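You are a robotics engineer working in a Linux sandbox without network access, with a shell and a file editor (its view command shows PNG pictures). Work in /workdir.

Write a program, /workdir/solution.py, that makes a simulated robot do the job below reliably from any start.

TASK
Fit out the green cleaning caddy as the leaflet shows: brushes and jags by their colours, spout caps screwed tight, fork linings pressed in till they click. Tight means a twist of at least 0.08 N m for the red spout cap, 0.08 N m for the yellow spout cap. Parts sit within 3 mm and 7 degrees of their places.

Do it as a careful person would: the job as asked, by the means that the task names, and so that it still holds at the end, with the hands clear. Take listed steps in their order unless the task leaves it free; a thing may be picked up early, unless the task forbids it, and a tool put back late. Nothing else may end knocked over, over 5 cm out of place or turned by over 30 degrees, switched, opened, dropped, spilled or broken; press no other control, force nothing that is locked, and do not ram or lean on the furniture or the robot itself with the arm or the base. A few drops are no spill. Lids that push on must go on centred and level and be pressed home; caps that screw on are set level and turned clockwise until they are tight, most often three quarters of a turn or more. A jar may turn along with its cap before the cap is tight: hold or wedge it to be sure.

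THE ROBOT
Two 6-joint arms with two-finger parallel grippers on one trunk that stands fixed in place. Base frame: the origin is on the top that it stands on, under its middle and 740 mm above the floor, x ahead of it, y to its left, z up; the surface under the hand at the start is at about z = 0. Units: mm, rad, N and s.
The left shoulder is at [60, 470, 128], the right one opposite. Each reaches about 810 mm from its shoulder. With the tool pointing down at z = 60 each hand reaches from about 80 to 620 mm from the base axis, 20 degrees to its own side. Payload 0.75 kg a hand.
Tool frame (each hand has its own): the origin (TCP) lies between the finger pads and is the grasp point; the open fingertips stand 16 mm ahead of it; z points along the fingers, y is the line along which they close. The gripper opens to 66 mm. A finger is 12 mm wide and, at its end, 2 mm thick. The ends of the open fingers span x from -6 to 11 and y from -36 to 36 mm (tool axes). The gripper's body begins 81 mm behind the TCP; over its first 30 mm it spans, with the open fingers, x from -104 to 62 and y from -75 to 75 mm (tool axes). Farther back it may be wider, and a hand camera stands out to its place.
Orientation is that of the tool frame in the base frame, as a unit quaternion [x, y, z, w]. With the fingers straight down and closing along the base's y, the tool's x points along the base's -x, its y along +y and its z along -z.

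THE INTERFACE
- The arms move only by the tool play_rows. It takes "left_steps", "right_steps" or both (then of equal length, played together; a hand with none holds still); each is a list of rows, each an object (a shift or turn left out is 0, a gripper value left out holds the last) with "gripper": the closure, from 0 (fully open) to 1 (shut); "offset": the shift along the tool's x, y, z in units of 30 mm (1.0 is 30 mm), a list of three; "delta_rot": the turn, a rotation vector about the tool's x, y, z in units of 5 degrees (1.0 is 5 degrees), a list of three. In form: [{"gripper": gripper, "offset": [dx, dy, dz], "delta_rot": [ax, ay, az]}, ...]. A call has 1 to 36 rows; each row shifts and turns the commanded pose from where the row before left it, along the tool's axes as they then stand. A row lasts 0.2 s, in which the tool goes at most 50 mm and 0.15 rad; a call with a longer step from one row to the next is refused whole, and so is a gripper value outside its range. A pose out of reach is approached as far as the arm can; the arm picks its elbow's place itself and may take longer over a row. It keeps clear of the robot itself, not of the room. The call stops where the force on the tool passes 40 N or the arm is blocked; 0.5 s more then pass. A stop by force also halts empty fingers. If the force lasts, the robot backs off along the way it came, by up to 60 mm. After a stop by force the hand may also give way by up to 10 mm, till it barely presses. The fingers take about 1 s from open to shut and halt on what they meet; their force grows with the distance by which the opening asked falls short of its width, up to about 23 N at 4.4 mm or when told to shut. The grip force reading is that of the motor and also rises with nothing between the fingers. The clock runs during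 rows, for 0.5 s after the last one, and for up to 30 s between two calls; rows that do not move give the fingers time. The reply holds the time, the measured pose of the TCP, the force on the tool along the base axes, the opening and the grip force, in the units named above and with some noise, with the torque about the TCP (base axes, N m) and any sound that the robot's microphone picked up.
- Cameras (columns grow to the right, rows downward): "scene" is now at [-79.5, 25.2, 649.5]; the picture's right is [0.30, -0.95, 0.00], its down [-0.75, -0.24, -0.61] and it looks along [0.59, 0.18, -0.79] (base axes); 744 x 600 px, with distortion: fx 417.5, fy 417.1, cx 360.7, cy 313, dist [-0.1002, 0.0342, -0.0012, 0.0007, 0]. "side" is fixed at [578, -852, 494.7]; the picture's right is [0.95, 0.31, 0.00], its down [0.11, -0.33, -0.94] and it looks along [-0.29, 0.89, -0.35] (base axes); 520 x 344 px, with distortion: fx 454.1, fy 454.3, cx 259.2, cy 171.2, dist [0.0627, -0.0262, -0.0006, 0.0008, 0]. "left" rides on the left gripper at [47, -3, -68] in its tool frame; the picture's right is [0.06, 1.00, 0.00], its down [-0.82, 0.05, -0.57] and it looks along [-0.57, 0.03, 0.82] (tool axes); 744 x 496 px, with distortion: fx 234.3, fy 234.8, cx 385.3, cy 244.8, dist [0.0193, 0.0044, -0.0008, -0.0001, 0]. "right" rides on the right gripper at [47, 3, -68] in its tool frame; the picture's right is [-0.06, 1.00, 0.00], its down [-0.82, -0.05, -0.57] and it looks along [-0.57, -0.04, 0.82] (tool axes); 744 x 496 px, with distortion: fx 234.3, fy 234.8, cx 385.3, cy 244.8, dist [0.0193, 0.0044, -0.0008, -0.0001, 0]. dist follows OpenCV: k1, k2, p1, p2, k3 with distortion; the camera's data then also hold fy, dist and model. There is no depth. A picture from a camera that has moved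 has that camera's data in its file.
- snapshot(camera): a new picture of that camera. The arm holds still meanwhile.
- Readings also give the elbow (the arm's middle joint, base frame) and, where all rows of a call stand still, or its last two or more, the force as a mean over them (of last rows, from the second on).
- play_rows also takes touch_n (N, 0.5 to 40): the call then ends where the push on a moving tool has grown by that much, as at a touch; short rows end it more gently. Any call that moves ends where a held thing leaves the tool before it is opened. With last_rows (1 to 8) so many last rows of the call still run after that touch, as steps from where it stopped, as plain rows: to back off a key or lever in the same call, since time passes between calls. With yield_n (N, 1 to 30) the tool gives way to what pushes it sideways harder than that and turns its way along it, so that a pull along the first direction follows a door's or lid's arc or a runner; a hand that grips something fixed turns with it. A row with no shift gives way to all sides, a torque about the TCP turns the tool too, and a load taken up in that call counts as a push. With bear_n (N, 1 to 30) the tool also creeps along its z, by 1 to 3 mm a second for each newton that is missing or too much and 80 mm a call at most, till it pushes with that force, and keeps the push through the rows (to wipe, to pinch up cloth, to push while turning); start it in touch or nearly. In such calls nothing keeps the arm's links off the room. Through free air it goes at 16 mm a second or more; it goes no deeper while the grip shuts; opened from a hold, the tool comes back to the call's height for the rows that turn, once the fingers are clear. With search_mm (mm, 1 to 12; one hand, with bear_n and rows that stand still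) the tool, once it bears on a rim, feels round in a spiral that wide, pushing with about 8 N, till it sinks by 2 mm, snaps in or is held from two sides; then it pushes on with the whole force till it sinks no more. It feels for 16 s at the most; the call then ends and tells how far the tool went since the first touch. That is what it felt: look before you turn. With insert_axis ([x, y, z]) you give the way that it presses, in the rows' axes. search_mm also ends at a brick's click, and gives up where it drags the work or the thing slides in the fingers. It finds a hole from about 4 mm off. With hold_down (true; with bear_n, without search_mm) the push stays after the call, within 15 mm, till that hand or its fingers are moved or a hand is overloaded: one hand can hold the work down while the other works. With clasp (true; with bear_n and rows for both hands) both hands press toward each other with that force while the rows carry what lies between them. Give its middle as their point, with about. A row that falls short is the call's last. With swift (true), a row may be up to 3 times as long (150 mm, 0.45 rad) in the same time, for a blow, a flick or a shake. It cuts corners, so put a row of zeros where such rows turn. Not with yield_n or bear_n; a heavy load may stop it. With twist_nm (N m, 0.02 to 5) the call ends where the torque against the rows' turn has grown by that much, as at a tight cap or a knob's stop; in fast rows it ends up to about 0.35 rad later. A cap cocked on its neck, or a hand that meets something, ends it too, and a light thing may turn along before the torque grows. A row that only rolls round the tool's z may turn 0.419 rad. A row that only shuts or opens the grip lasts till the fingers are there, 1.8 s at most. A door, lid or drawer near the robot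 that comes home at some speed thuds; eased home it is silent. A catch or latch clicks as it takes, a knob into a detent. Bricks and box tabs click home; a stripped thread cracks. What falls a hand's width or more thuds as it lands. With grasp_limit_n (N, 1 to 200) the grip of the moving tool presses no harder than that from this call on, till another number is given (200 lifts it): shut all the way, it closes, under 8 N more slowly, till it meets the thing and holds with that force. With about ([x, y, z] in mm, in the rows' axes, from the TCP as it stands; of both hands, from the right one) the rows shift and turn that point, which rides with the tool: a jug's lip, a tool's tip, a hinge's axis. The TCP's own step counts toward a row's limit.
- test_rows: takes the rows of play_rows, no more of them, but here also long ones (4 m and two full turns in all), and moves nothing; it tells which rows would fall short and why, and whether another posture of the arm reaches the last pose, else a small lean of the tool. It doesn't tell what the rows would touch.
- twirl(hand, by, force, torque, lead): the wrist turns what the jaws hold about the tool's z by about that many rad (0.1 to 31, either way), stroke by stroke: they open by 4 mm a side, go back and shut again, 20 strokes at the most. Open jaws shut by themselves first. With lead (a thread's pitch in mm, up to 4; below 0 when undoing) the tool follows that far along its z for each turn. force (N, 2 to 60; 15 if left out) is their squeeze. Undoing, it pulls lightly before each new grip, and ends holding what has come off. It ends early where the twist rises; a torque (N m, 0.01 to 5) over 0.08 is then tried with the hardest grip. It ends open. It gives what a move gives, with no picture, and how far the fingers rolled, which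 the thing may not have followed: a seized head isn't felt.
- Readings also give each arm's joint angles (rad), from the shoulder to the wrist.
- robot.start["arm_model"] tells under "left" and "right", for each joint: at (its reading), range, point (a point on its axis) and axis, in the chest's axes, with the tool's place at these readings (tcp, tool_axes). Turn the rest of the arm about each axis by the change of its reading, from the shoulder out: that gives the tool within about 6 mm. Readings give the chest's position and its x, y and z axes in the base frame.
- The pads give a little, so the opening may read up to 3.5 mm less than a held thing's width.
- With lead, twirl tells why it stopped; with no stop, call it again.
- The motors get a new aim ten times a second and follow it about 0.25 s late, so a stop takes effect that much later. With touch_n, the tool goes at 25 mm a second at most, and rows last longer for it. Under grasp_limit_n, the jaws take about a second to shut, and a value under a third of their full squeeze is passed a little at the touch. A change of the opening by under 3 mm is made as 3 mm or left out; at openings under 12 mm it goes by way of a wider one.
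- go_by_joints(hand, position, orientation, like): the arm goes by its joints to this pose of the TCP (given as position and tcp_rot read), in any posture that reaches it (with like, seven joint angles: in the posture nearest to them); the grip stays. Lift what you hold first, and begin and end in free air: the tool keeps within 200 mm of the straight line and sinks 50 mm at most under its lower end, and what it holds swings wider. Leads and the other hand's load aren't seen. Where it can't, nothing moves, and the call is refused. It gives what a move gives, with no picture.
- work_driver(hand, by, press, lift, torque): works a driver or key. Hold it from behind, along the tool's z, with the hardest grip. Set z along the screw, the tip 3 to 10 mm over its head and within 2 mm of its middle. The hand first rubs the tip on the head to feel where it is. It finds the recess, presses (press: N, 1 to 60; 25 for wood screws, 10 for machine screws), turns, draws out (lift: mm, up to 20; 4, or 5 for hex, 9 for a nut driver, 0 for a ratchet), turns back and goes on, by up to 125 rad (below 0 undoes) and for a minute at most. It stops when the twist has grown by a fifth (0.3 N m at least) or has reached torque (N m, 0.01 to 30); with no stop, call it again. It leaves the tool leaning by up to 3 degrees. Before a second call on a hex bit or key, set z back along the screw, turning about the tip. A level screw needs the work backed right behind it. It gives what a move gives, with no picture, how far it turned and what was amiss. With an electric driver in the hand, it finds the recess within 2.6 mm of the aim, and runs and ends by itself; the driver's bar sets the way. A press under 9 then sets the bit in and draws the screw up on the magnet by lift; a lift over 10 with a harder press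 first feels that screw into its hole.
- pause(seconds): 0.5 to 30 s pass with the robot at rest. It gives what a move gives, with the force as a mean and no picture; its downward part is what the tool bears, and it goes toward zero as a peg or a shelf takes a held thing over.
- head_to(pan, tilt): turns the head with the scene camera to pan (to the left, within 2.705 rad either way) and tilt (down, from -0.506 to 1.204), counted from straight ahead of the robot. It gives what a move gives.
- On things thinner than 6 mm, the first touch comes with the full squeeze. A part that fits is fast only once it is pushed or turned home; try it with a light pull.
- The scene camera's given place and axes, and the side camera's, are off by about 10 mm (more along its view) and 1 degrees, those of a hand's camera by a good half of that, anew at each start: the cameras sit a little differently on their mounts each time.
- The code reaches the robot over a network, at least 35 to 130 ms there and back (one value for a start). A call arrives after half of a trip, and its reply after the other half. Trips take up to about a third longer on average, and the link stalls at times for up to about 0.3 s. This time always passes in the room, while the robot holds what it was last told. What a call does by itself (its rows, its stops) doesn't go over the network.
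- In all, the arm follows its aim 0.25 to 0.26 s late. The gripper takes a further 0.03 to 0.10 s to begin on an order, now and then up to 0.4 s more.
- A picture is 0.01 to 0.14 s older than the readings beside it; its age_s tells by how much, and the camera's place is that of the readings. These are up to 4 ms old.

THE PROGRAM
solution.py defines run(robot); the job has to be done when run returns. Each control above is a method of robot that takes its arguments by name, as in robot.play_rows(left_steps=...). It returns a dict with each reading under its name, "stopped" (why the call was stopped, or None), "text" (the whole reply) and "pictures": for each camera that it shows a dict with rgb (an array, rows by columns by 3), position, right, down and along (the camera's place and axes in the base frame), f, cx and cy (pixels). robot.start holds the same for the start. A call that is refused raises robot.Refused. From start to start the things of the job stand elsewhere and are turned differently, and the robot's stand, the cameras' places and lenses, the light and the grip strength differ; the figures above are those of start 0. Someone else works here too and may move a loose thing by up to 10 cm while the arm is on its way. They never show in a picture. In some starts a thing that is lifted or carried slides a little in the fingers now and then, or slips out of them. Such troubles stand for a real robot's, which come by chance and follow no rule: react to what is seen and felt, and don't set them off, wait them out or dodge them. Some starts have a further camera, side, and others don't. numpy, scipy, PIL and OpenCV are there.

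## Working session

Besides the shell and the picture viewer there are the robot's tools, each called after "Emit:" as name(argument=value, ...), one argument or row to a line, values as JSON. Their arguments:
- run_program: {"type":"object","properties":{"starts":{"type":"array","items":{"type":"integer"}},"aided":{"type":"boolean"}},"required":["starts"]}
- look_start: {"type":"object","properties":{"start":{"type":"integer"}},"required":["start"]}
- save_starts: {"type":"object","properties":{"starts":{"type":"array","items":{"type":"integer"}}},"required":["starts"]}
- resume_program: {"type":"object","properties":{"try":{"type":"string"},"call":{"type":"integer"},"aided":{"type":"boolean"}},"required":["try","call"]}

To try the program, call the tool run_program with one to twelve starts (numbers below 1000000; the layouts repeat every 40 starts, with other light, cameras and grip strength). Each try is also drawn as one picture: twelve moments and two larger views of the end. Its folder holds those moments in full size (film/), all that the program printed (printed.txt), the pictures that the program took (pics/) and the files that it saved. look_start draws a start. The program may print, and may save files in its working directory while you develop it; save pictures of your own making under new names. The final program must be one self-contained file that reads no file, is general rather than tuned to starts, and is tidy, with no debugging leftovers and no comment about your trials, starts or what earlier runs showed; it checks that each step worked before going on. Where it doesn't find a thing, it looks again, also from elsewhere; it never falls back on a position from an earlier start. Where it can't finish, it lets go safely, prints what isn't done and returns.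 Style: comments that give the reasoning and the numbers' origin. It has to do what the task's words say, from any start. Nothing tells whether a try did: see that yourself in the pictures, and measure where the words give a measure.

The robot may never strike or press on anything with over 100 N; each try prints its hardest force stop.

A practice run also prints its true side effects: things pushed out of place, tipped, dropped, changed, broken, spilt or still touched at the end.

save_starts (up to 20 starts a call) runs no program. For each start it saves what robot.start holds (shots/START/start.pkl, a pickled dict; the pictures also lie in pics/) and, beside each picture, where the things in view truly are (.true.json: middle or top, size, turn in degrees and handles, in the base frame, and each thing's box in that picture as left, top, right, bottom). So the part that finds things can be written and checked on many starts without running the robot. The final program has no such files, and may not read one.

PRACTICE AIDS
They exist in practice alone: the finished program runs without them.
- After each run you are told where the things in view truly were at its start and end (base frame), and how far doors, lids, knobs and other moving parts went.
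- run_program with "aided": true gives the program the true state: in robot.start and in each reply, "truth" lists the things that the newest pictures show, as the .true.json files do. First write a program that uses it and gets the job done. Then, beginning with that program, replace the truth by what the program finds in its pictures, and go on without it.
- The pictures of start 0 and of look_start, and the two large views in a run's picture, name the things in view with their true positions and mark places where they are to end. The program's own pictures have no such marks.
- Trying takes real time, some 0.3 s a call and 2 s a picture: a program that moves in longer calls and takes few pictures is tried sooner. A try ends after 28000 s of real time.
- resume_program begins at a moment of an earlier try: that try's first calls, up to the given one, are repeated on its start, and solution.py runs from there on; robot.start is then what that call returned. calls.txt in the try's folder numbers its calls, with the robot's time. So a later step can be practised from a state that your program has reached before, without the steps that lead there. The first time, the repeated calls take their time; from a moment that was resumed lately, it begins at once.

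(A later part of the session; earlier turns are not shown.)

```bash
cd /workdir && cat src/70_planning.py src/80_bench.py
```

```text
# ======================================================================================
# Planning: where to look from, how to get there, and which grasps take a part to its place
# ======================================================================================

STANDOFF = 45.0  # the fingers come at a part, and leave it, along their own axis from this far


def posture_cost(arm, tools):
    """Zero for easy postures; it rises toward full stretch, a tight fold and a straight wrist."""
    q = arm.inverse(tools)
    with np.errstate(invalid="ignore"):
        usable = in_range(arm.hand, q, 0.07) & (q[..., 2] > 0.42) & (q[..., 2] < 2.85) & (np.abs(q[..., 3]) < 2.2) & (q[..., 4] > 0.3)
    cost = 3 * np.maximum(0, np.abs(q[..., 2] - 1.65) - 0.75) + 3 * np.maximum(0, 0.6 - q[..., 4])
    return np.where(usable, cost, np.inf)


def arm_gaps(world, arm, q):
    """How far the elbow and the forearm, as balls of 45 mm radius, keep from the room and from barred postures."""
    elbow, wrist, _ = chain(arm.hand, q)
    bulge = elbow + 65 * unit(elbow - wrist)  # the upper arm stands out behind the elbow
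    balls = apply(arm.base, np.linspace(bulge, wrist, 5).reshape(-1, 3))
    gaps = np.min([solid.distance(apply(inv(pose), balls)) for solid, pose in world.room()], axis=0)
    barred = [300 * np.abs(q - refused).max(1) - 25 for refused in arm.barred]
    return np.min([gaps.reshape(5, -1).min(0) - 45] + barred, axis=0)


def within_reach(hand, tool):
    """The pose, drawn in toward the shoulder if the arm would have to stretch out for it."""
    wrist = tool[:3, 3] - HAND * tool[:3, 2] - SHOULDER[hand]
    out = np.hypot(*wrist[:2])
    most = np.sqrt(max(580 ** 2 - wrist[2] ** 2, 1))
    return shift(*(wrist[:2] * min(0, most / out - 1))) @ tool


def route(world, arm, target, body, without=()):
    """Joint angles to pass through so that the body gets to the target well clear of everything.

    The stops to choose from are a few ways out of each end, up and back, and then random ones.
    The shortest route through them is tested, its first blocked leg struck out, and so on. Near
    its ends, a route may be as tight as those ends are. If it can, it also passes above all that
    may have been moved since it was last seen.
    """
    obstacles, wanted = world.hazards(without), 14.0 if world.surveyed else 25.0
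    ends = np.array([arm.joints, arm.inverse(target)])
    if np.isnan(ends).any():
        raise Setback("a pose is out of reach")
    end_tools = arm.forward(ends)
    end_gaps = body.gaps(end_tools, obstacles, wanted)
    end_needs = np.minimum(0.7 * end_gaps, end_gaps - 1)
    levers = np.array([450, 450, 400, 300, 300, 120])  # mm that the hand moves per rad of each joint

    def lowest(tools):
        return (tools[:, 2, :3] @ body.corners.T).min(1) + tools[:, 2, 3]

    def clear(q, slack):
        tools = arm.forward(q)
        from_ends = (np.abs(tools[:, None, :3] - end_tools[:, :3]) @ (100, 100, 100, 1)).sum(2)
        need = np.minimum(wanted - slack, (end_needs + (0.08 - 0.006 * slack) * from_ends).min(1))
        climbed = lowest(end_tools) - 8 + 0.7 * np.maximum(0, np.linalg.norm(tools[:, None, :2, 3] - end_tools[:, :2, 3], axis=2) - 20)
        high = (slack > 0) | (lowest(tools) > np.minimum(110, climbed.min(1)))
        return high & (np.minimum(body.gaps(tools, obstacles, wanted), arm_gaps(world, arm, q)) >= need)

    def usable(q):
        q = q[in_range(arm.hand, q, 0.05) & (q[:, 2] > 0.35) & (q[:, 4] > 0.25)]
        return q[clear(q, 0.1)] if len(q) else q

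    ways_out = [within_reach(arm.hand, shift(0, 0, up) @ tool @ shift(0, 0, -back)) for tool in end_tools
                for up, back in ((35, 0), (0, 50), (80, 0), (30, 110), (140, 0), (210, 30))]
    ways_out = arm.inverse(np.array(ways_out))
    ways_out[:, 4] = np.minimum(ways_out[:, 4], JOINT_RANGE[arm.hand][4, 1] - 0.1)
    stops, random = np.vstack([ends, usable(ways_out)]), np.random.default_rng(0)
    for slack in (0, 0.1, 0.1, 3, 6, 9):
        lengths = np.abs((stops[:, None] - stops) * levers).max(2)
        weights, passed = lengths + 30, set()
        for _ in range(25 + len(stops)):
            before = dijkstra(weights, indices=1, return_predecessors=True)[1]
            if before[0] < 0:
                break
            path = [0]
            while path[-1] != 1:
                path.append(before[path[-1]])
            for a, b in sorted(set(zip(path, path[1:])) - passed, key=min):
                if not clear(np.linspace(stops[a], stops[b], int(lengths[a, b] / 14) + 2), slack).all():
                    weights[a, b] = weights[b, a] = np.inf
                    break
                passed.add((a, b))
            else:
                return list(stops[path])
        mixed = np.take_along_axis(stops, random.integers(len(stops), size=(40, 6)), 0)
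        stops = np.vstack([stops, usable(mixed + random.normal(size=(40, 6)) * 70 / levers)[:14]])
    raise Setback("there is no clear way")


def viewpoints(world, arm, target, distance, without=()):
    """Clear poses that have the target that far ahead of the open fingers, with their costs and eyes."""
    leans = [np.zeros(3)] + [rot_z(k * np.pi / 4)[:3, 0] * lean * DEG for k in range(8) for lean in (22, 45)]
    tools = np.array([shift(*target) @ turn(lean) @ rot_z(k * np.pi / 4) @ DOWN @ shift(0.2 * distance, 0, -distance)
                      for lean in leans for k in range(8)])
    costs = posture_cost(arm, tools) + 1.5 * (1 + tools[:, 2, 2])
    tools, costs = tools[np.isfinite(costs)], costs[np.isfinite(costs)]
    if not len(tools):
        return []
    q, eyes = arm.inverse(tools), (tools @ arm.mount)[:, :3, 3]
    costs += 0.25 * np.abs(q - arm.joints).max(1)
    clear = np.minimum(gripper(FULL_OPENING).gaps(tools, world.hazards(), 30), arm_gaps(world, arm, q)) > 26
    probes = np.add(target, np.vstack([np.eye(3), -np.eye(3)[:2]]) * 8)
    others = world.things(without) + world.room()
    return [(cost + 4 * (1 - in_sight(eye, probes, others, 0).mean()), tool, eye)
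            for cost, tool, eye in zip(costs[clear], tools[clear], eyes[clear])]


Pick = collections.namedtuple("Pick", "cost arm grasp tool opening twisted")


class Plan:
    """The cheapest chain of grasps from wherever a part lies to its place.

    The left arm does the fitting, since only it can stand upright over all of the caddy. A part
    beyond its reach, or lying so that no one grasp suits both ends, is first put down on a free
    spot. With no place given, any free spot will do.
    """

    EXTRA_MOVE = 3.5
    RELEASE = 10.0  # how much wider than the part the fingers open to let go

    def __init__(self, world, arms, part, place=None, goal=None):
        self.world, self.arms, self.part, self.kind, self.place, self.goal = world, arms, part, part.kind, place, goal
        self.origin = part.middle
        self.shunned = []  # tool poses that have been tried in vain
        self.to_goal = self.fitting_costs(self.kind.grasps)[0]

    def holds(self, poses, grasps, tilt):
        """Tool poses, from above and with the closing line near level, and their pose, grasp and turn."""
        turned, held = poses[:, None] @ self.kind.turns, np.array([grasp.tool for grasp in grasps])
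        up = np.einsum("ptj,gjk->pgtk", turned[..., 2, :3], held[:, :3, :3])  # the vertical in the tool's axes
        p, g, t = np.nonzero((up[..., 2] < -0.45) & (np.abs(up[..., 1]) < tilt))
        return turned[p, t] @ held[g], p, g, t

    def tool_costs(self, arm, tools, openings, rise, without=()):
        """The cost of each pose with the way to it along the fingers and the way up from it."""
        back, up = tools @ shift(0, 0, -STANDOFF), shift(0, 0, rise) @ tools
        costs = posture_cost(arm, np.array([tools, back, up])).max(0) + 1.2 * (1 + tools[:, 2, 2]) + 3 * tools[:, 2, 1] ** 2
        gaps = np.where(np.isfinite(costs), 12.0, 0.0)
        if gaps.any():
            gaps[gaps > 0] = np.minimum(12, arm_gaps(self.world, arm, arm.inverse(tools[gaps > 0])))
        things = self.world.things([self.part, *without]) + self.world.room()
        # The fingers may come closer to the ground than to other things: a touch does no harm.
        checks = (tools, self.world.ground(), 3.5), (tools, things, 1), ((tools + back) / 2, things, 0), (back, things, 0), (up, things, 0)
        for opening in np.unique(openings):
            for poses, obstacles, bonus in checks:
                alive = (gaps > 2.5) & (openings == opening)
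                gaps[alive] = np.minimum(gaps[alive], gripper(opening).gaps(poses[alive], obstacles, 12) + bonus)
        return np.where(gaps > 2.5, costs + ((12 - gaps) / 6) ** 2, np.inf)

    def costs(self, hand, poses, grasps, rise, tilt):
        """What it costs to put the part at each pose by each grasp, and its best symmetric turn there."""
        tools, p, g, t = self.holds(poses, grasps, tilt)
        openings = np.array([min(FULL_OPENING, grasp.pinch.width + self.RELEASE) for grasp in grasps])
        costs = np.full((len(poses), len(grasps), len(self.kind.turns)), np.inf)
        costs[p, g, t] = self.tool_costs(self.arms[hand], tools, openings[g], rise)
        return costs.min(2), costs.argmin(2)

    def fitting_costs(self, grasps):
        if self.place is None:
            return np.full(len(grasps), np.inf), None
        (costs,), (turns,) = self.costs("left", self.goal[None], grasps, self.place.depth + 12, 0.4)
        for k, grasp in enumerate(grasps):
            lean = angle_between(grasp.tool[:3, 2], -EZ)
            blind = max(0, grasp.tool[2, 0])  # the foot leans away from the camera, behind the part
            costs[k] += grasp.pinch.cost + lean + 2 * blind
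            if self.place.fix == "screw" and (lean > 6 * DEG or grasp.pinch.pad[0] != 0):
                costs[k] = np.inf
        return costs, turns

    def spots(self):
        """A few free, level spots: some that both arms reach easily, and some near the part."""
        xy = np.mgrid[90:480:20, -220:660:20].reshape(2, -1).T.astype(float)
        radius = self.kind.solid.radius
        rim = ring(radius + 10, 0, sides=8)[:, :2]
        levels = self.world.level((xy[:, None] + np.r_[rim, rim * 0.5]).reshape(-1, 2)).reshape(len(xy), -1)
        level = levels.max(1)
        on_table = TABLE.distance(apply(inv(self.world.caddy), np.c_[xy, np.zeros(len(xy))]) * (1.2, 1.2, 0) - 30 * EZ) < 0
        good = (levels.min(1) > level - 0.5) & (level > -1) & (level < MAT + 1) & on_table
        xy, level = xy[good], level[good]
        free = np.min([solid.distance(apply(inv(pose), np.c_[xy, level + 15]))
                       for solid, pose in self.world.things([self.part]) + self.world.room()], axis=0) - radius
        reach = np.array([np.linalg.norm(xy - SHOULDER[hand][:2], axis=1) for hand in HANDS])
        crowding = np.where(free > 12, 3 * np.maximum(0, 70 - free), np.inf)
        near = 0.3 * np.linalg.norm(xy - self.origin[:2], axis=1) + 2 * np.maximum(0, np.abs(reach[0] - 370) - 110)
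        spots = []
        for cost, count in ((2 * reach.max(0) + crowding, 3), (near + crowding, 2)):
            for _ in range(count):
                for taken, _ in spots:
                    cost = np.where(np.linalg.norm(xy - taken, axis=1) < 60, np.inf, cost)
                if np.isfinite(cost).any():
                    spots.append((xy[cost.argmin()], level[cost.argmin()]))
        return spots

    def parking(self):
        """Poses to put the part down in, the cost from each on, and the cost from each grasp on."""
        poses = np.array([self.kind.laid(orientation, *spot) for spot in self.spots()
                          for park in self.kind.parks for orientation in self.kind.yawed(park)]).reshape(-1, 4, 4)
        pinches = np.array([grasp.pinch.cost for grasp in self.kind.grasps])
        costs = {hand: self.costs(hand, poses, self.kind.grasps, 20, 0.2)[0] + pinches / 2 for hand in HANDS}
        onward = {"left": self.to_goal, "right": np.full(len(pinches), np.inf)}
        values = self.EXTRA_MOVE * (poses[:, 2, 2] < 0.9)
        for _ in range(4 if self.place else 1):  # a part upside down and out of reach takes that many moves
            if self.place:
                values = self.EXTRA_MOVE + np.min([(costs[hand] + onward[hand]).min(1) for hand in HANDS], axis=0)
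            onward = {hand: np.minimum(onward[hand], (costs[hand] + values[:, None]).min(0, initial=np.inf)) for hand in HANDS}
        return poses, values, onward

    def picks(self, twist, spare, extra, without):
        """The ways to take the part with the jaws that much wider than it, and turned about the vertical."""
        pose, grasps = self.part.pose, self.kind.grasps
        tools, _, g, _ = self.holds(pose[None], grasps, 0.75)
        pivots = tools @ shift(3, 0, 10)
        tools = rot_z(twist) @ tools
        tools[:, :3, 3] += (pivots - rot_z(twist) @ pivots)[:, :3, 3]
        openings = np.array([min(FULL_OPENING, grasp.pinch.width + spare) for grasp in grasps])[g]
        for opening in np.unique(openings) if twist else ():
            blocked = (openings == opening) & (gripper(opening).gaps(tools, [(self.kind.solid, pose)], 3) < 2.5)
            tools, g, openings = tools[~blocked], g[~blocked], openings[~blocked]
        for arm in self.arms.values():
            costs = self.tool_costs(arm, tools, openings, self.kind.sunk + 18, without) + extra
            for k in np.flatnonzero(np.isfinite(costs)):
                cost = costs[k] + grasps[g[k]].pinch.cost / 2 + 0.08 * abs(arm.inverse(tools[k])[5])
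                cost += 2.0 * sum(tools[k, :3, :3].ravel() @ tried[:3, :3].ravel() > 2.8 for tried in self.shunned)
                yield g[k], Pick(cost, arm, grasps[g[k]], tools[k], openings[k], twist != 0)

    def pick(self, keep=None, without=()):
        """The best way to take the part from where it is now, or None; `keep` is the way under way.

        Where it is tight the jaws open less, or come askew and swing the part round as they shut.
        """
        variants = [(0, self.kind.spare, 0), (0, 9, 0.8)]
        if not (self.kind.sunk and self.part.pose[2, 2] > 0.9):
            variants += [(sign * twist * DEG, 36, twist / 10) for twist in (15, 30) for sign in (1, -1)]
        best, best_cost = None, np.inf
        for variant in variants:
            if best_cost < variant[2] + self.to_goal.min():
                break
            for k, pick in sorted(self.picks(*variant, without), key=lambda pair: pair[1].cost + self.to_goal[pair[0]]):
                cost = pick.cost - 1.0 * (keep is not None and pick.tool[:3, :3].ravel() @ keep.tool[:3, :3].ravel() > 2.95)
                onward = self.to_goal[k] if pick.arm.hand == "left" else np.inf
                if self.place is None or min(cost + onward, best_cost) > cost + self.EXTRA_MOVE + self.to_goal.min():
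                    onward = self.parking[2][pick.arm.hand][k]
                if cost + onward < best_cost:
                    best, best_cost = pick, cost + onward
        return best and best._replace(cost=best_cost)

    def hindrance(self):
        """A loose neighbour that has to be moved aside before the part can be taken, if that helps."""
        loose = [part for part in self.world.parts if part is not self.part and part.pose is not None and part.place is None
                 and not (part.kind.sunk and part.pose[2, 2] > 0.9) and np.linalg.norm(part.middle - self.part.middle) < 150]
        loose.sort(key=lambda part: np.linalg.norm(part.middle - self.part.middle))
        for group in [[part] for part in loose] + [loose] * (len(loose) > 1):
            if self.pick(without=group):
                return group[0]
        return None

    def destination(self, arm, grasp, may_fit=True):
        """Where to take the part, held as it is: (pose, whether that is its place)."""
        (fitting,), turns = self.fitting_costs([grasp]) if arm.hand == "left" and may_fit else ([np.inf], None)
        if not fitting <= self.EXTRA_MOVE + self.to_goal.min() < np.inf:
            poses, values, _ = self.parking
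            costs, parked_turns = self.costs(arm.hand, poses, [grasp], 20, 0.35)
            totals = costs[:, 0] + np.minimum(values, 100)
            if totals.min(initial=np.inf) < fitting:
                k = totals.argmin()
                return poses[k] @ self.kind.turns[parked_turns[k, 0]], False
        if not np.isfinite(fitting):
            raise Setback(f"there is nowhere to put the {self.kind.name}")
        return self.goal @ self.kind.turns[turns[0]], True
# ======================================================================================
# Moving the hands about and looking over the bench
# ======================================================================================

def raised(pose, height):
    return shift(0, 0, height) @ pose


def backed_off(tool):
    return tool @ shift(0, 0, -STANDOFF)


class Bench:
    # Spots (caddy frame) whose pictures together cover the mat and the table round it.
    SPOTS = [(60, -330), (230, -320), (-140, -300), (-150, -80), (130, -80), (130, 80), (-150, 150), (0, 310), (150, 350), (0, 0)]

    def __init__(self, robot):
        self.robot = robot
        self.arms = {hand: Arm(robot, hand) for hand in HANDS}
        self.world = None

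    def go(self, arm, target):
        """Takes a hand to a pose by a clear way, with the other one out of it."""
        for other in self.arms.values():
            if other is not arm:
                self.rest(other)
        self.travel(arm, target)

    def rest(self, arm):
        home = shift(300, 0.9 * SHOULDER[arm.hand][1] - 20, 270) @ DOWN
        if apart(arm.tool, home)[0] > 90:
            self.travel(arm, home)

    def travel(self, arm, target):
        if arm.adrift:
            arm.anchor()
        body = gripper(round(arm.width))
        if arm.held:
            body = Solid(body.pieces + arm.held.kind.solid.moved(arm.grip).pieces)
        reply = arm.travel(route(self.world, arm, target, body))
        self.check_hold(arm)
        if reply["stopped"]:
            raise Setback("the arm was stopped on its way")

    def check_hold(self, arm):
        """The fingers run together when a part leaves them."""
        if arm.held and arm.width < max(0.5 * arm.pinch.width, arm.pinch.width - 12):
            part, arm.held = arm.held, None
            part.last_seen = np.r_[arm.tool[:2, 3], MAT]
            raise Setback(f"the {part.kind.name} slipped out of the fingers")

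    def look(self, arm, about=()):
        """A picture, and all that it tells about the arm, what it holds and the parts other than these."""
        view = self.world.prepare(arm.look())
        if self.world.surveyed:
            carried = [(arm.held.kind.solid, arm.tool @ arm.grip)] if arm.held else []
            self.world.survey.trim(view, [thing for thing in self.world.things() if thing[0] is not CADDY] + carried)
            if arm.held:
                self.world.refit_grip(view)
            self.world.review(view, about)
        return view

    def look_at(self, target, distance, eyes=(), hands=HANDS, about=()):
        """A picture of a spot, by whichever hand has the best view unlike those from these eyes."""
        choices = [(cost + 3 * sum(angle_between(eye - target, used - target) < 30 * DEG for used in eyes), arm, tool)
                   for arm in map(self.arms.get, hands) for cost, tool, eye in viewpoints(self.world, arm, target, distance, about)]
        if not choices:
            return None
        _, arm, tool = min(choices, key=lambda choice: choice[0])
        self.go(arm, tool)
        if not arm.held and arm.width < FULL_OPENING - 3:
            arm.open_to(FULL_OPENING)
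        return self.look(arm, about)

    def survey(self):
        """Finds the caddy, calibrates both arms on it and finds the parts."""
        caddy = find_caddy(self.robot.start["pictures"]["scene"])
        for pan in (0.3, 0.8, -0.2, -0.7, 0.3):
            if caddy is None:
                self.robot.head_to(pan=pan, tilt=0.95)
                caddy = find_caddy(self.robot.snapshot(camera="scene")["pictures"]["scene"])
        if caddy is None:
            raise Setback("the caddy is nowhere to be seen")
        world = self.world = World(Survey(self.arms, caddy), list(leaflet()))
        views = [view for arm in self.arms.values() for view in self.calibrate(arm)]
        for view in self.sweep(170, []):
            world.survey.sight(view)
            views.append(view)
        for view in views:
            view.camera = view.arm.camera(view.q)
            world.prepare(view)
        note("survey", len(world.survey.sightings), pose_text(truth_caddy() @ inv(world.caddy)))  # DEV
        world.detect(views, world.parts)
        eyes = [view.eye for view in views]
        for view in self.sweep(120, eyes) if world.lost() else ():
            views = views[-15:] + [view]
            world.detect([view], world.lost())
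            if not world.lost():
                break
        world.detect(views, world.lost())
        world.surveyed = True

    def calibrate(self, arm):
        """Views the caddy from postures that differ as much as they can, until six views have told."""
        survey, views, used = self.world.survey, [], []
        corners = apply(self.world.caddy, CADDY.corners[::3])
        tools = np.array([tool for y in (-330, -220, -110, 0, 110) for distance in (130, 200)
                          for cost, tool, _ in viewpoints(self.world, arm, apply(self.world.caddy, (0, y, DECK)), distance) if cost < 6])
        seen = np.einsum("nij,kj->nki", inv(tools @ arm.mount), np.c_[corners, np.ones(len(corners))])
        in_picture = ((np.abs(seen[..., 0]) < 1.4 * seen[..., 2]) & (np.abs(seen[..., 1] + 0.3 * seen[..., 2]) < 0.65 * seen[..., 2])).mean(1)
        costs = 6 * (1 - in_picture) + np.linalg.norm(seen[..., :3], axis=2).mean(1) / 80 + posture_cost(arm, tools)
        q = arm.inverse(tools)
        for _ in range(10):
            novelty = np.min([np.linalg.norm((q - other) * (1, 1, 1, 1.5, 1.5, 0.6), axis=1) for other in used], axis=0) if used else 0
            k = np.argmin(costs + 0.2 * np.abs(q - arm.joints).max(1) - 2 * np.minimum(novelty, 1.3) + (0 if used else 8 * tools[:, 2, 2]))
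            self.go(arm, tools[k])
            views.append(arm.look())
            if not arm.mounted:
                arm.calibrate_mount(views[-1])
            used.append(q[k])
            survey.sight(views[-1])
            if survey.count(arm) == 6:
                return views
        raise Setback(f"the {arm.hand} hand's camera can't make out the caddy")

    def sweep(self, distance, eyes, spots=None):
        """Pictures of the whole bench, one by one, taken from other sides than these eyes."""
        for spot in spots or self.SPOTS:
            view = self.look_at(apply(self.world.caddy, (*spot, 30)), distance, eyes)
            if view:
                eyes.append(view.eye)
                yield view

    def find(self, part):
        """Looks for a lost part: round where it was last, then further and further off."""
        last, eyes, views = apply(inv(self.world.caddy), part.last_seen)[:2], [], []
        spots = [last, last] + sorted(self.SPOTS, key=lambda spot: np.linalg.norm(last - spot))
        for view in itertools.chain(self.sweep(170, eyes, spots), self.sweep(110, eyes, spots)):
            views = views[-3:] + [view]
            self.world.detect(views, self.world.lost())
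            if part.pose is not None:
                return
        raise Setback(f"the {part.kind.name} can't be found")
```

```bash
cd /workdir && cat src/90_job.py; cat dev/hooks.py dev/live.py dev/lg.sh dev/only.json dev/ed.py dev/core.py
```

```text
# ======================================================================================
# The job
# ======================================================================================

class Job(Bench):
    HOVER = 9.0  # how far over its place's rim a part waits while the camera checks it

    def __init__(self, robot):
        super().__init__(robot)
        self.fitted = {}  # the part in each finished place, by the place's name

    def goal(self, place):
        return (self.fitted[place.host].pose if place.host else self.world.caddy) @ place.pose

    # ---- taking a part and putting it down

    def take(self, part, plan):
        """Stands off the part until a picture from there leaves the plan as it is, then grips and lifts it."""
        pick, seen = None, False
        for _ in range(6):
            pick = plan.pick(pick)
            if pick is None:
                return None
            arm = pick.arm
            note("pick", arm.hand, "%.1f" % pick.cost, pose_text(pick.tool), pick.grasp.pinch.point, pick.opening, pick.twisted)  # DEV
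            off, turned = apart(arm.tool, backed_off(pick.tool))
            if seen and off < 10 and turned < 12 * DEG and abs(arm.width - pick.opening) < 4:
                break
            if arm.width > pick.opening + 2:
                arm.open_to(pick.opening)
            self.go(arm, backed_off(pick.tool))
            if arm.width < pick.opening - 2:
                arm.open_to(pick.opening)
            seen = self.world.confirm(part, self.look(arm, [part]))
            if not seen:
                raise Setback(f"the {part.kind.name} is no longer where it was")
        plan.shunned.append(pick.tool)
        on_part = inv(part.pose) @ pick.tool
        arm.line(backed_off(pick.tool))
        reply = arm.approach(pick.tool, touch_n=10)
        note("  at part", vtext(unstep(inv(pick.tool) @ arm.tool)))  # DEV
        expected = part.pose
        if apart(arm.tool, pick.tool)[0] > 4 or not self.world.confirm(part, self.look(arm, [part])):
            raise Setback(f"the fingers did not get round the {part.kind.name}")
        target = part.kind.spun_like(part.pose, expected) @ on_part
        note("  shifted", vtext(unstep(inv(pick.tool) @ target)))  # DEV
        if apart(target, pick.tool)[0] > 6:
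            raise Setback(f"the {part.kind.name} has moved")
        arm.settle(nudged(pick.tool, np.r_[target[:3, 3] - pick.tool[:3, 3], 0, 0, 0]), 0.9, tries=2)
        self.grip(arm, part, pick)
        return arm

    def grip(self, arm, part, pick):
        pinch, pose = pick.grasp.pinch, part.kind.spun_like(part.pose, pick.tool @ inv(pick.grasp.tool))
        arm.open_to(0)
        part.views = []
        note("  shut %.1f of %.1f" % (arm.width, pinch.width), vtext(unstep(inv(pose) @ arm.tool @ inv(pick.grasp.tool))))  # DEV
        if not -3.5 < arm.width - pinch.width < 2.5:
            arm.open_to(pick.opening)
            raise Setback(f"the fingers did not close on the {part.kind.name} as they should")
        # The pads draw the part to the middle between them and square it with their faces.
        grip = inv(arm.tool) @ pose
        point, line = apply(grip, pinch.point), grip[:3, :3] @ pinch.axis
        square = swing(line, EY * np.sign(line[1]))
        arm.held, arm.pinch, part.pose = part, pinch, None
        arm.grip = shift(*point * (1, 0, 1)) @ turn(square) @ shift(*-point) @ grip
        arm.line(raised(arm.tool, part.kind.sunk + 18), 8, learn=0)
        self.check_hold(arm)

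    def let_go(self, arm):
        """Opens the fingers with the arm relaxed, so that it doesn't spring, and backs off."""
        part, here = arm.held, arm.tool
        arm.relax()
        arm.open_to(arm.pinch.width + Plan.RELEASE)
        part.pose, part.lean, part.views, arm.held = here @ arm.grip, LOOSE, [], None
        note("  released", vtext(unstep(inv(here) @ arm.tool)))  # DEV
        arm.line(backed_off(here), 10)

    def put_down(self, arm, pose):
        part = arm.held
        self.go(arm, raised(pose, 20) @ inv(arm.grip))
        self.look(arm)
        hanging = arm.tool @ arm.grip
        arm.approach(raised(part.kind.spun_like(pose, hanging), -1) @ inv(arm.grip), touch_n=6)
        self.check_hold(arm)
        self.let_go(arm)
        self.world.confirm(part, self.look(arm, [part]))

    # ---- fitting a part

    def shortfall(self, arm, place):
        """The held part's shift and turn away from its place."""
        held = arm.tool @ arm.grip
        return difference(held, place.kind.spun_like(self.goal(place), held))

    def sight_place(self, arm, place):
        """The tool's pose with the held part in its place, from a fresh picture of both."""
        view = self.look(arm)
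        if place.host:
            self.world.refit_seated(self.fitted[place.host], view)
        return place.kind.spun_like(self.goal(place), arm.tool @ arm.grip) @ inv(arm.grip)

    def insert(self, arm, place, pose):
        """Lowers the held part into its place, feeling for it if it lands on the rim."""
        self.go(arm, raised(pose, place.depth + self.HOVER) @ inv(arm.grip))
        for attempt in range(4):
            target = self.sight_place(arm, place)
            foot = arm.grip[:3, 3]
            arm.line(raised(target, place.depth + self.HOVER), 4)
            for height in (6, 3.5, 1.5):
                arm.creep(raised(target, place.depth + height))
                note("  over", height, vtext(self.shortfall(arm, place)))  # DEV
            arm.line(raised(target, -2), 2, learn=0, touch_n=5)
            self.check_hold(arm)
            note("  landed", vtext(self.shortfall(arm, place)), arm.force)  # DEV
            if self.shortfall(arm, place)[2] > 2.5:
                reply = arm.press(6, search_mm=3)
                note("  search", vtext(self.shortfall(arm, place)), reply["text"][-260:])  # DEV
                arm.relax()
                self.check_hold(arm)
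            self.sight_place(arm, place)
            note("  seated", vtext(self.shortfall(arm, place)), arm.force)  # DEV
            if self.shortfall(arm, place)[2] < place.depth - 3.5:
                return
            arm.line(raised(arm.tool, place.depth + self.HOVER - self.shortfall(arm, place)[2]), 5, learn=0)
        raise Setback(f"the {place.name} does not go in")

    def screw_on(self, arm, place):
        part = arm.held
        for _ in range(3):
            reply = arm.call("twirl", hand=arm.hand, by=12.0, force=15, torque=0.18, lead=3.0)
            arm.adrift = True
            note("  twirl", vtext(self.shortfall(arm, place)), reply["stopped"], reply["text"][-400:])  # DEV
            if reply["stopped"]:
                break

    def click_home(self, arm, place):
        reply = arm.press(25)
        note("  click", vtext(self.shortfall(arm, place)), arm.force, reply["text"][-300:])  # DEV

    def inspect(self, part, place, view):
        """Whether the picture has the part in its place."""
        goal = place.kind.spun_like(self.goal(place), part.pose)
        match = self.world.rate(part, [view], goal, LOOSE, (8, 6, 4, 3), 250)
        off = difference(match.pose, goal)
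        note("  inspect %.2f" % match.score, vtext(off), show(part, match))  # DEV
        part.pose = match.pose
        return match.score > FOUND - 0.08 and np.linalg.norm(off[:3]) < 20 and np.linalg.norm(off[3:5]) < 5 * DEG

    def advance(self, part, place):
        """Moves the part one step on: to a free spot or into its place. Tells if it is there now."""
        if part.pose is None:
            self.find(part)
        plan = Plan(self.world, self.arms, part, place, self.goal(place))
        plan.shunned = part.shunned
        arm = self.take(part, plan)
        if arm is None:
            raise Setback(f"the {part.kind.name} can't be gripped where it lies")
        part.shunned = []
        pose, there = plan.destination(arm, Grasp(inv(arm.grip), arm.pinch))
        note("carry", there, pose_text(pose), pose_text(pose @ inv(arm.grip)))  # DEV
        if not there:
            self.put_down(arm, pose)
            return False
        self.insert(arm, place, pose)
        if place.fix == "screw":
            self.screw_on(arm, place)
        if place.fix == "click":
            self.click_home(arm, place)
        self.let_go(arm)
        if self.inspect(part, place, self.look(arm, [part])):
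            return True
        raise Setback(f"the {place.name} does not sit in its place")

    def recover(self):
        """After a setback: the hands back off, and put down what they hold."""
        for arm in self.arms.values():
            if arm.held:
                arm.held.pose = arm.tool @ arm.grip
                plan = Plan(self.world, self.arms, arm.held)
                arm.held.pose = None
                self.put_down(arm, plan.destination(arm, Grasp(inv(arm.grip), arm.pinch))[0])
            elif gripper(round(arm.width)).gaps(arm.tool[None], self.world.obstacles(), 15)[0] < 12:
                arm.relax()
                arm.line(backed_off(arm.tool), 10)

    def fill(self, place):
        spare = [part for part in self.world.parts if part.kind is place.kind and not part.place]
        part = min(spare, key=lambda part: np.inf if part.pose is None else np.linalg.norm(part.middle - self.goal(place)[:3, 3]))
        setbacks = 0
        for _ in range(12):
            try:
                if setbacks:
                    self.recover()
                if self.advance(part, place):
                    part.place, self.fitted[place.name] = place, part
                    return
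            except Setback as setback:
                note("SETBACK", setback)  # DEV
                setbacks += 1
                if setbacks == 3:
                    break
        self.recover()

    def run(self):
        self.survey()
        for place in chosen_places(self.world.places):
            note("=====", place.name)  # DEV
            if place.host is None or place.host in self.fitted:
                self.fill(place)
        for arm in self.arms.values():
            self.rest(arm)
        print("Not done:", [place.name for place in chosen_places(self.world.places) if place.name not in self.fitted])


def run(robot):
    Job(robot).run()
"""Logging hooks for the DEV lines."""
import time as _time, json as _json, glob as _glob, os as _os, re as _re
ROBOT=[None]; TRUE0=[]; SURVEY=[None]
def note(*a):
    if ROBOT[0] is not None: ROBOT[0].note('%5.0f'%_time.process_time(),*a)
def pose_text(T): return '(%.1f,%.1f,%.1f t%.1f a%d y%.1f)'%(*T[:3,3],np.degrees(np.arccos(min(1,abs(T[2,2])))),np.degrees(np.arctan2(T[1,2],T[0,2])),np.degrees(np.arctan2(-T[0,1],T[1,1])))
_NAMES={'three colour tip block':'tip block','patch tin':'patch tin','brass rod guide':'brass guide','wooden rod handle':'rod handle','caddy fork':'fork','orange fork lining':'fork lining','square solvent bottle':'solvent bottle','square oil bottle':'oil bottle','red spout cap':'red cap','yellow spout cap':'yellow cap'}
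for _c in('red','yellow','blue'): _NAMES[_c+' bore brush']=_c+' brush';_NAMES[_c+' patch jag']=_c+' jag'
def load_truth(s):
    TRUE0[:]=[t for f in _glob.glob(f'/workdir/shots/{s%40}/pics/*.true.json') for t in _json.load(open(f))['things']]
def truth_caddy():
    return shift(310,190+min(t['centre'][1] for t in TRUE0 if t['name']=='caddy fork')-425,0)
_init=Survey.__init__
def _spy(self,*a):
    _init(self,*a);SURVEY[0]=self
Survey.__init__=_spy
def to_true(T): return truth_caddy()@inv(SURVEY[0].caddy)@T
def show(part,m):
    if m.pose is None: return 'none'
    T=to_true(m.pose);c=apply(T,part.kind.solid.centre);T[:3,3]=c;s=pose_text(T)+' lean'*int(m.lean>.1)+' DOWN'*int(m.pose[2,2]<-.7)
    L=[t for t in list(getattr(ROBOT[0],'truth',None) or [])+TRUE0 if _NAMES.get(t['name'])==part.kind.name]
    if L:
        t=min(L,key=lambda t:np.linalg.norm(c-t['centre']));d=c-t['centre']
        s+=(' err %.1f,%.1f,%.1f t%d'%(*d,t['tilt'])) if np.linalg.norm(d)<30 else ' FAR'
    return s
def grip_text(arm,grip):
    pad=shift(*arm.pinch.pad);v=unstep(inv(pad)@grip@inv(arm.grip)@pad)
    return '[%.1f %.1f %.1f | %.1f %.1f %.1f]'%(*v[:3],*np.degrees(v[3:]))
def vtext(v): return '[%.1f %.1f %.1f | %.1f %.1f %.1f]'%(*v[:3],*np.degrees(v[3:]))
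def chosen_places(places):
    try: only=_json.load(open('/workdir/dev/only.json')).get(str(START[0]))
    except Exception: only=None
    return [p for p in places if not only or any(o in p.name for o in only)]
START=[0]
from core import *
import core,rec,os,re,traceback
exec(open('/workdir/dev/hooks.py').read(),core.__dict__)
def go(robot,start):
    core.ROBOT[0]=robot;core.load_truth(start);core.START[0]=start
    try: core.run(robot)
    except Exception as e:
        robot.note('CRASH',traceback.format_exc());print('CRASH',repr(e)[:100])
def live(robot):
    go(rec.Rec(robot),int(re.search(r'start(\d+)',os.getcwd()).group(1)))
VIEWS={}
def replay(run,upto=10**9,quiet=False):
    r=rec.Replay(run,upto);r.quiet=quiet;core.ROBOT[0]=r;core.START[0]=int(re.search(r"start(\d+)",run).group(1));core.load_truth(core.START[0]);job=core.Job(r)
    VIEWS.clear();look=core.Arm.look
    def spy(self):
        v=look(self);VIEWS[r.n]=v;return v
    core.Arm.look=spy
    try: job.run()
    except r.End: pass
    except core.Setback as e: print('Setback',e)
    finally: core.Arm.look=look
    return job
#!/bin/sh
# usage: lg.sh 'pattern' run...
p="$1"; shift
for r in "$@"; do echo "## $r"; grep -E "^ *[0-9]+ +[0-9.]+ .*($p)" /workdir/runs/$r/log.txt | sed -E 's/^ *([0-9]+) +[0-9.]+ +([0-9]+ )? */\1 /' | cut -c1-${W:-130}; done
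{"0":["block","guide","tin","red jag","blue brush"],"4":["block","guide","tin","yellow jag","red brush"],"9":["block","guide","tin","blue jag","yellow brush"],
"5":["bottle","cap"],"15":["bottle","cap"],"20":["bottle","cap"],
"31":["handle","fork","lining"],"37":["handle","fork","lining"],"32":["handle","fork","lining"]}
import glob
def sub(f,a,b):
    f=glob.glob('/workdir/src/%s*.py'%f)[0];s=open(f).read();assert s.count(a)==1,(f,s.count(a),a);open(f,'w').write(s.replace(a,b))
def between(f,a,z,b):
    """replace from a up to (not including) z"""
    f=glob.glob('/workdir/src/%s*.py'%f)[0];s=open(f).read();assert s.count(a)==1,(f,s.count(a),a);i=s.index(a);j=s.index(z,i+1) if z else len(s);open(f,'w').write(s[:i]+b+s[j:])
"""Loads the source modules into one namespace."""
import os
os.environ.setdefault('OPENBLAS_NUM_THREADS','1')
import glob as _g
for _f in sorted(_g.glob('/workdir/src/*.py')):
    exec(compile(open(_f).read(),_f,'exec'))
np.set_printoptions(precision=2,suppress=True,linewidth=170)
```

```bash
cd /workdir && W=150 dev/lg.sh '=====|pick|confirm|trim|grip|shut|carry|over|landed|search|seated|released|inspect|twirl|click|SETBACK|STOP|CRASH' 012_start37 | head -150
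```

```text
## 012_start37
74 ===== rod handle
74 pick left 3.3 (413.4,-193.1,80.0 t59.9 a-74 y-73.9) (0, 0, 58) 45.0 False
78 trim 0.00 0 [0. 0. 0.] [0. 0. 0.] 0.00
78 confirm rod handle 0.84 (410.3,-209.2,71.0 t3.2 a111 y3.8) err 0.3,-4.2,0.0 t0
78 pick left 2.4 (413.5,-194.6,80.8 t62.6 a-81 y-81.4) (0, 0, 58) 45.0 False
84 trim 0.00 0 [0. 0. 0.] [0. 0. 0.] 0.00
84 confirm rod handle 0.75 (410.6,-211.1,71.8 t6.0 a110 y28.3) err 0.6,-6.1,0.8 t0
87 shut 22.7 of 23.0 [0.4 -0.4 3.2 | -0.3 0.7 -0.1]
89 carry True (351.9,299.3,23.0 t0.0 a0 y30.6) (346.8,296.3,91.9 t59.3 a30 y30.6)
92 trim 0.85 161 [ 0.75 -0.21 -0.9 ] [ 0.48 -0.11 -0.35] -0.42
92 grip 0.42 0.44 [-0.8 0.2 0.1 | 1.0 0.7 -0.9] [0.9 -0.0 -1.7 | 1.7 2.2 -0.8]
94 over 6 [-3.2 2.3 23.5 | 0.1 0.8 -0.0]
95 over 3.5 [-0.2 -0.5 21.8 | -0.1 0.2 -0.0]
96 over 1.5 [0.6 -1.3 20.7 | -0.2 -0.1 -0.0]
98 STOP play_rows stopped in row 4 (left hand): the force on the tool changed by as much as was asked; the commanded pose now lies on the row's line, 
98 landed [1.6 -0.2 20.5 | 0.5 -0.4 0.0] [1.4 0.7 1. ]
99 search [3.0 1.9 16.8 | -0.1 -1.1 0.0] oints allow a turn about the tool's z of: [5.411, -0.698]
101 trim 0.87 162 [-2.6   0.05  0.15] [-0.36 -0.22 -0.22] 0.05
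101 grip 0.38 0.40 [-1.6 0.0 -1.1 | -0.2 2.3 1.4] [-3.7 0.1 -1.0 | 0.6 5.0 1.4]
101 seated [3.8 3.2 17.8 | 0.7 1.6 0.0] [-0.2  0.1  1.2]
104 trim 0.89 143 [ 0.73  1.28 -1.47] [ 0.65 -0.33 -0.68] -0.40
104 grip 0.43 0.45 [-0.7 -0.0 -0.4 | 0.3 1.8 -0.1] [0.2 -0.2 -2.0 | 0.9 3.7 -0.0]
106 over 6 [-0.0 0.2 24.9 | -0.1 -0.3 0.0]
107 over 3.5 [-0.5 0.5 22.6 | 0.2 -0.0 -0.0]
108 over 1.5 [-0.1 -1.7 20.8 | -0.3 0.2 -0.0]
110 STOP play_rows stopped in row 5 (left hand): the force on the tool changed by as much as was asked; the commanded pose now lies on the row's line,
110 landed [2.1 -0.9 20.3 | 0.1 -0.2 0.0] [ 1.3 -0.4  1.4]
111 search [2.6 -2.1 14.0 | 0.3 -0.6 -0.0] ints allow a turn about the tool's z of: [5.411, -0.524]
113 trim 0.78 168 [-2.22 -0.54 -0.01] [-0.22 -0.3  -0.83] -0.03
113 grip 0.21 0.33 [-0.1 -0.4 -2.0 | -0.5 -2.1 1.3] [-3.3 -0.5 -8.1 | -0.9 5.6 1.6]
113 seated [5.8 1.8 13.7 | 3.6 -1.6 -0.0] [-0.7  0.5 -0.1]
115 released [-0.2 0.4 -0.2 | 0.0 0.0 0.0]
118 trim 0.87 233 [-0.3  -1.04 -0.13] [ 0.09  0.02 -0.23] 0.17
118 confirm yellow brush 0.39 (440.6,349.5,39.0 t83.9 a-55 y-56.2) lean err -14.4,18.5,-17.0 t0
118 inspect -0.07 [0.7 -1.7 4.2 | 1.3 -2.7 6.5] (350.1,292.0,82.1 t3.0 a-152 y40.6) FAR
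118 SETBACK the rod handle does not sit in its place
118 pick left 0.0 (352.0,294.3,95.2 t3.0 a28 y-33.7) (0, 0, 58) 45.0 False
122 trim 0.93 335 [ 0.22 -0.04 -0.93] [-0.13  0.18 -0.09] 0.37
122 confirm rod handle 0.15 (387.7,284.2,54.3 t89.9 a-88 y-88.8) FAR
122 SETBACK the rod handle is no longer where it was
125 trim 0.85 400 [-0.06 -0.03  0.18] [-0.07 -0.01 -0.04] 0.02
128 trim 0.96 400 [-0.15 -0.07 -0.97] [ 0.06 -0.04  0.  ] 0.37
128 confirm yellow brush 0.56 (455.4,330.6,56.4 t0.9 a-102 y-1.6) err 0.4,-0.4,0.4 t0
131 trim 0.77 399 [1.64 0.12 2.66] [ 0.43  0.27 -0.13] -1.27
131 confirm yellow brush 0.76 (453.5,330.3,57.7 t1.8 a100 y-9.2) err -1.5,0.3,1.7 t0
134 trim 0.91 400 [-0.91 -0.62  0.58] [-0.07 -0.48 -0.06] -0.78
137 trim 0.82 400 [-2.53 -1.71  0.05] [ 0.15 -0.34  0.19] 0.36
142 trim 0.91 356 [ 0.56  0.31 -0.95] [0.19 0.04 0.06] -0.31
147 trim 0.85 391 [-0.79  0.99  3.62] [ 0.38 -0.26 -0.23] -1.28
152 trim 0.85 400 [-0.09  0.1   0.24] [ 0.08  0.09 -0.08] -0.71
157 trim 0.95 89 [ 0.71 -0.31 -0.92] [-0.27  0.03 -0.33] -0.19
157 pick left 11.0 (434.3,364.9,35.7 t30.0 a61 y151.3) (0, 0, 58) 32.0 False
161 trim 0.96 143 [ 0.31 -0.92  0.32] [ 0.13 -0.01 -0.11] 0.04
161 confirm yellow brush 0.65 (454.5,329.6,58.2 t1.1 a-96 y-4.9) err -0.5,-0.4,2.2 t0
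161 confirm rod handle 0.52 (424.5,313.8,55.2 t76.2 a176 y174.7) lean err 18.5,0.8,2.2 t103
161 pick left 5.3 (416.5,318.0,63.7 t44.4 a6 y-1.0) (0, 0, 58) 45.0 False
165 trim 0.89 117 [ 0.92 -1.5  -0.16] [0.78 0.89 0.76] -0.12
165 confirm rod handle 0.49 (449.9,315.3,44.2 t75.1 a-176 y176.0) lean FAR
165 SETBACK the rod handle is no longer where it was
165 ===== left fork
165 pick left 0.5 (445.6,429.4,99.9 t0.6 a78 y0.6) (0, 0, 76) 38.0 False
169 trim 0.82 78 [-0.19 -0.08 -0.15] [ 0.03  0.14 -0.04] 0.06
169 confirm fork 0.86 (445.6,425.1,83.3 t0.9 a175 y-0.4) err 0.6,0.1,-1.7 t0
169 pick left -0.5 (446.2,430.4,99.8 t0.2 a33 y0.4) (0, 0, 76) 38.0 False
175 trim 1.00 8 [-0.4  -0.02  0.06] [0.   0.07 0.05] -0.01
175 confirm fork 0.84 (443.2,424.9,85.3 t0.9 a-22 y0.3) err -1.8,-0.1,0.3 t0
176 shut 15.7 of 16.0 [0.4 -0.3 -1.9 | -0.1 -0.4 -0.2]
178 carry True (309.3,355.8,22.0 t0.0 a0 y0.6) (312.0,355.9,106.2 t0.4 a0 y0.6)
181 trim 0.93 239 [-0.21  0.02 -0.09] [ 0.11 -0.08 -0.05] -0.00
181 grip 0.40 0.43 [0.0 0.0 -0.2 | -0.2 0.4 -0.4] [2.6 -0.2 -1.1 | 0.0 1.2 -0.1]
183 over 6 [0.4 -0.2 46.1 | -0.1 0.0 -0.1]
184 over 3.5 [-1.1 0.4 43.1 | 0.0 0.1 0.2]
185 over 1.5 [0.1 0.1 41.8 | -0.1 -0.1 0.1]
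187 STOP play_rows stopped in row 5 (left hand): the force on the tool changed by as much as was asked; the commanded pose now lies on the row's line,
187 landed [-1.9 0.2 37.3 | 0.1 0.1 -0.1] [-1.5  1.3 -2.4]
188 search [-1.9 -0.1 -2.2 | 0.1 0.6 -0.4] ints allow a turn about the tool's z of: [3.491, -2.443]
190 trim 0.79 140 [ 2.14  0.88 -8.41] [-2.33  1.19 -0.42] -0.23
190 grip 0.40 0.40 [0.6 -0.3 -0.6 | 0.1 0.5 -0.2] [0.6 -0.4 -0.5 | 0.1 0.1 -0.3]
190 seated [-3.9 2.1 6.9 | 2.4 -0.1 0.1] [-1.2  0.2 -0.6]
192 released [0.8 -0.0 -0.0 | -0.1 0.2 -0.0]
195 trim 0.87 290 [-1.31  0.22 -0.74] [0.01 0.03 0.21] 0.36
195 inspect 0.85 [-0.7 0.7 -0.9 | 0.3 0.1 -0.7] (309.4,352.3,91.1 t0.3 a-64 y-0.7) err 1.4,0.3,1.1 t0
195 ===== right fork
195 pick left 0.5 (444.8,499.6,100.6 t0.3 a-141 y0.5) (0, 0, 76) 38.0 False
199 trim 0.88 48 [ 0.21  0.2  -0.22] [ 0.08 -0.16 -0.13] 0.01
199 confirm fork 0.86 (443.8,495.2,85.3 t0.7 a-20 y0.0) err -1.2,0.2,0.3 t0
199 pick left -0.5 (444.9,500.5,101.1 t0.4 a160 y0.6) (0, 0, 76) 38.0 False
205 trim 0.00 0 [0. 0. 0.] [0. 0. 0.] 0.00
205 confirm fork 0.80 (443.2,495.1,85.4 t1.2 a-8 y0.3) err -1.8,0.1,0.4 t0
208 shut 15.4 of 16.0 [0.9 -1.2 -1.0 | -0.4 -1.2 -0.7]
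210 carry True (312.8,31.9,22.0 t0.0 a0 y0.6) (314.9,31.9,107.1 t1.2 a0 y0.6)
213 trim 0.00 0 [0. 0. 0.] [0. 0. 0.] 0.00
213 grip 0.82 0.81 [-0.4 -0.4 0.1 | -0.0 0.0 0.4] [0.4 -0.2 -0.4 | -0.5 0.5 0.1]
215 over 6 [-0.1 0.1 47.1 | -0.1 0.2 -0.0]
216 over 3.5 [0.5 -0.4 42.9 | -0.2 0.1 0.0]
217 over 1.5 [0.1 0.2 42.2 | -0.1 0.1 -0.0]
219 STOP play_rows stopped in row 3 (left hand): the force on the tool changed by as much as was asked; the commanded pose now lies on the row's line,
219 landed [-0.1 -0.5 39.9 | -0.2 -0.1 0.1] [ 0.2 -1.4  1.4]
220 STOP play_rows stopped in row 6 (left hand): it sank and bears again, or is held from two sides; the commanded pose is now the measured one
220 search [-9.8 -1.1 30.8 | 0.1 -0.2 -1.1] -9.1]
222 trim 0.00 0 [0. 0. 0.] [0. 0. 0.] 0.00
222 grip 0.70 0.88 [0.3 0.6 0.1 | -0.2 0.4 -0.9] [-1.8 0.4 0.5 | -0.0 -15.8 -1.0]
222 seated [12.6 -0.4 33.9 | 0.3 -16.2 -0.0] [ 2.  -3.3 -0.3]
224 released [-0.4 0.3 0.3 | -0.1 -0.1 0.0]
227 trim 1.00 394 [ 0.26 -0.1  -0.36] [ 0.06 -0.08  0.33] 0.32
227 inspect 0.43 [1.1 1.1 -0.1 | 0.7 -1.2 -0.8] (309.6,28.3,91.8 t1.4 a-149 y-0.8) err 27.6,0.3,1.8 t66
227 SETBACK the right fork does not sit in its place
230 pick left 0.6 (315.1,31.9,107.9 t1.4 a30 y-0.2) (0, 0, 76) 38.0 False
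233 trim 0.98 324 [ 0.04 -0.17 -0.07] [ 0.   -0.12  0.33] 0.13
233 confirm fork 0.37 (335.1,70.7,134.8 t1.3 a4 y41.2) FAR
233 SETBACK the fork is no longer where it was
236 trim 0.88 400 [-0.85 -0.38  1.52] [-0.11 -0.33  0.3 ] -0.47
241 trim 0.62 400 [ 0.92 -0.46  0.9 ] [-0.13  0.14  0.29] -0.84
246 trim 0.67 391 [-0.02  1.16  0.8 ] [-0.25  0.04  0.27] -1.51
249 trim 0.94 400 [-1.37  0.25 -0.46] [-0.1  -0.21  0.21] 0.38
252 trim 0.69 374 [-2.98 -1.35  1.67] [ 0.28 -0.24  0.4 ] -1.23
257 trim 0.37 158 [ 0.06 -1.02 -0.91] [-0.08 -0.56  0.28] -0.62
260 trim 0.54 322 [ 2.41 -0.98  0.  ] [0.05 0.17 0.34] -0.22
265 trim 0.89 293 [-1.62  0.25 -0.51] [ 0.14 -0.02  0.29] 0.08
265 confirm rod handle -0.01 (423.4,388.4,55.4 t71.6 a-35 y-37.0) lean FAR
270 trim 0.80 69 [ 0.88  0.13 -0.92] [-0.11  0.17  0.15] -0.30
275 trim 0.76 222 [-3.    1.8   2.95] [-0.52  0.59  0.08] 0.35
278 trim 0.90 163 [-1.86  0.05  0.39] [0.3  0.27 0.21] -0.19
281 trim 0.00 0 [0. 0. 0.] [0. 0. 0.] 0.00
284 trim 0.81 400 [-0.04  0.11 -0.33] [0.08 0.09 0.17] 0.20
286 trim 0.80 400 [-0.3   0.21 -0.56] [0.13 0.04 0.12] 0.29
291 trim 0.72 400 [ 3.75  2.17 -1.95] [-0.19  0.74  0.58] -0.08
296 trim 0.65 400 [-0.01 -0.5   1.61] [-0.06  0.42  0.16] -1.05
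299 trim 0.85 400 [-0.06 -0.96  1.86] [-0.17  0.21  0.1 ] -0.99
304 trim 0.00 0 [0. 0. 0.] [0. 0. 0.] 0.00
307 trim 0.73 232 [-0.83 -2.16 -2.8 ] [ 0.12 -0.18  0.11] -0.13
312 trim 0.65 399 [ 1.66  0.03 -0.91] [0.16 0.38 0.26] 0.04
317 trim 1.00 45 [-0.86  0.23 -1.3 ] [ 0.6  -0.26  0.26] -0.65
322 trim 0.88 399 [-0.84 -0.64  1.9 ] [-0.21  0.32  0.04] -1.08
325 trim 0.72 325 [-2.32  0.34 -1.72] [-0.12  0.4   0.1 ] 1.16
328 trim 0.64 135 [-2.53  2.92  1.42] [ 0.15 -0.38  0.26] 0.82
328 confirm rod handle 0.42 (426.7,451.8,48.2 t90.0 a2 y3.0) FAR
328 SETBACK the fork can't be found
328 ===== left lining
328 pick left 3.9 (366.4,578.9,41.2 t15.5 a90 y-89.4) (0, 0, 21) 66.0 False
330 trim 0.99 70 [-1.17  0.71 -0.8 ] [ 0.43  0.74 -0.16] 0.05
330 confirm fork lining 0.97 (369.8,580.2,32.3 t0.6 a-57 y-0.1) err -0.2,0.2,-1.7 t0
330 pick left 2.9 (366.7,579.1,40.8 t15.6 a91 y-89.5) (0, 0, 21) 66.0 False
336 trim 0.92 34 [ 0.   -0.05  0.1 ] [-0.05  0.28  0.13] -0.00
336 confirm fork lining 0.95 (369.8,580.0,32.5 t0.2 a-85 y0.0) err -0.2,0.0,-1.5 t0
337 shut 47.3 of 50.2 [-0.6 -0.5 -0.5 | 0.3 0.1 -0.1]
339 carry False (330.0,480.0,12.0 t0.0 a0 y45.0) (334.4,475.6,41.4 t15.3 a135 y-45.0)
342 trim 0.97 38 [-0.28 -1.33 -1.51] [-0.04  0.02 -0.13] -0.23
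342 grip 0.94 0.97 [-0.8 -0.1 1.1 | -0.2 0.3 -0.4] [-1.5 0.3 2.7 | -0.1 0.2 -0.2]
```

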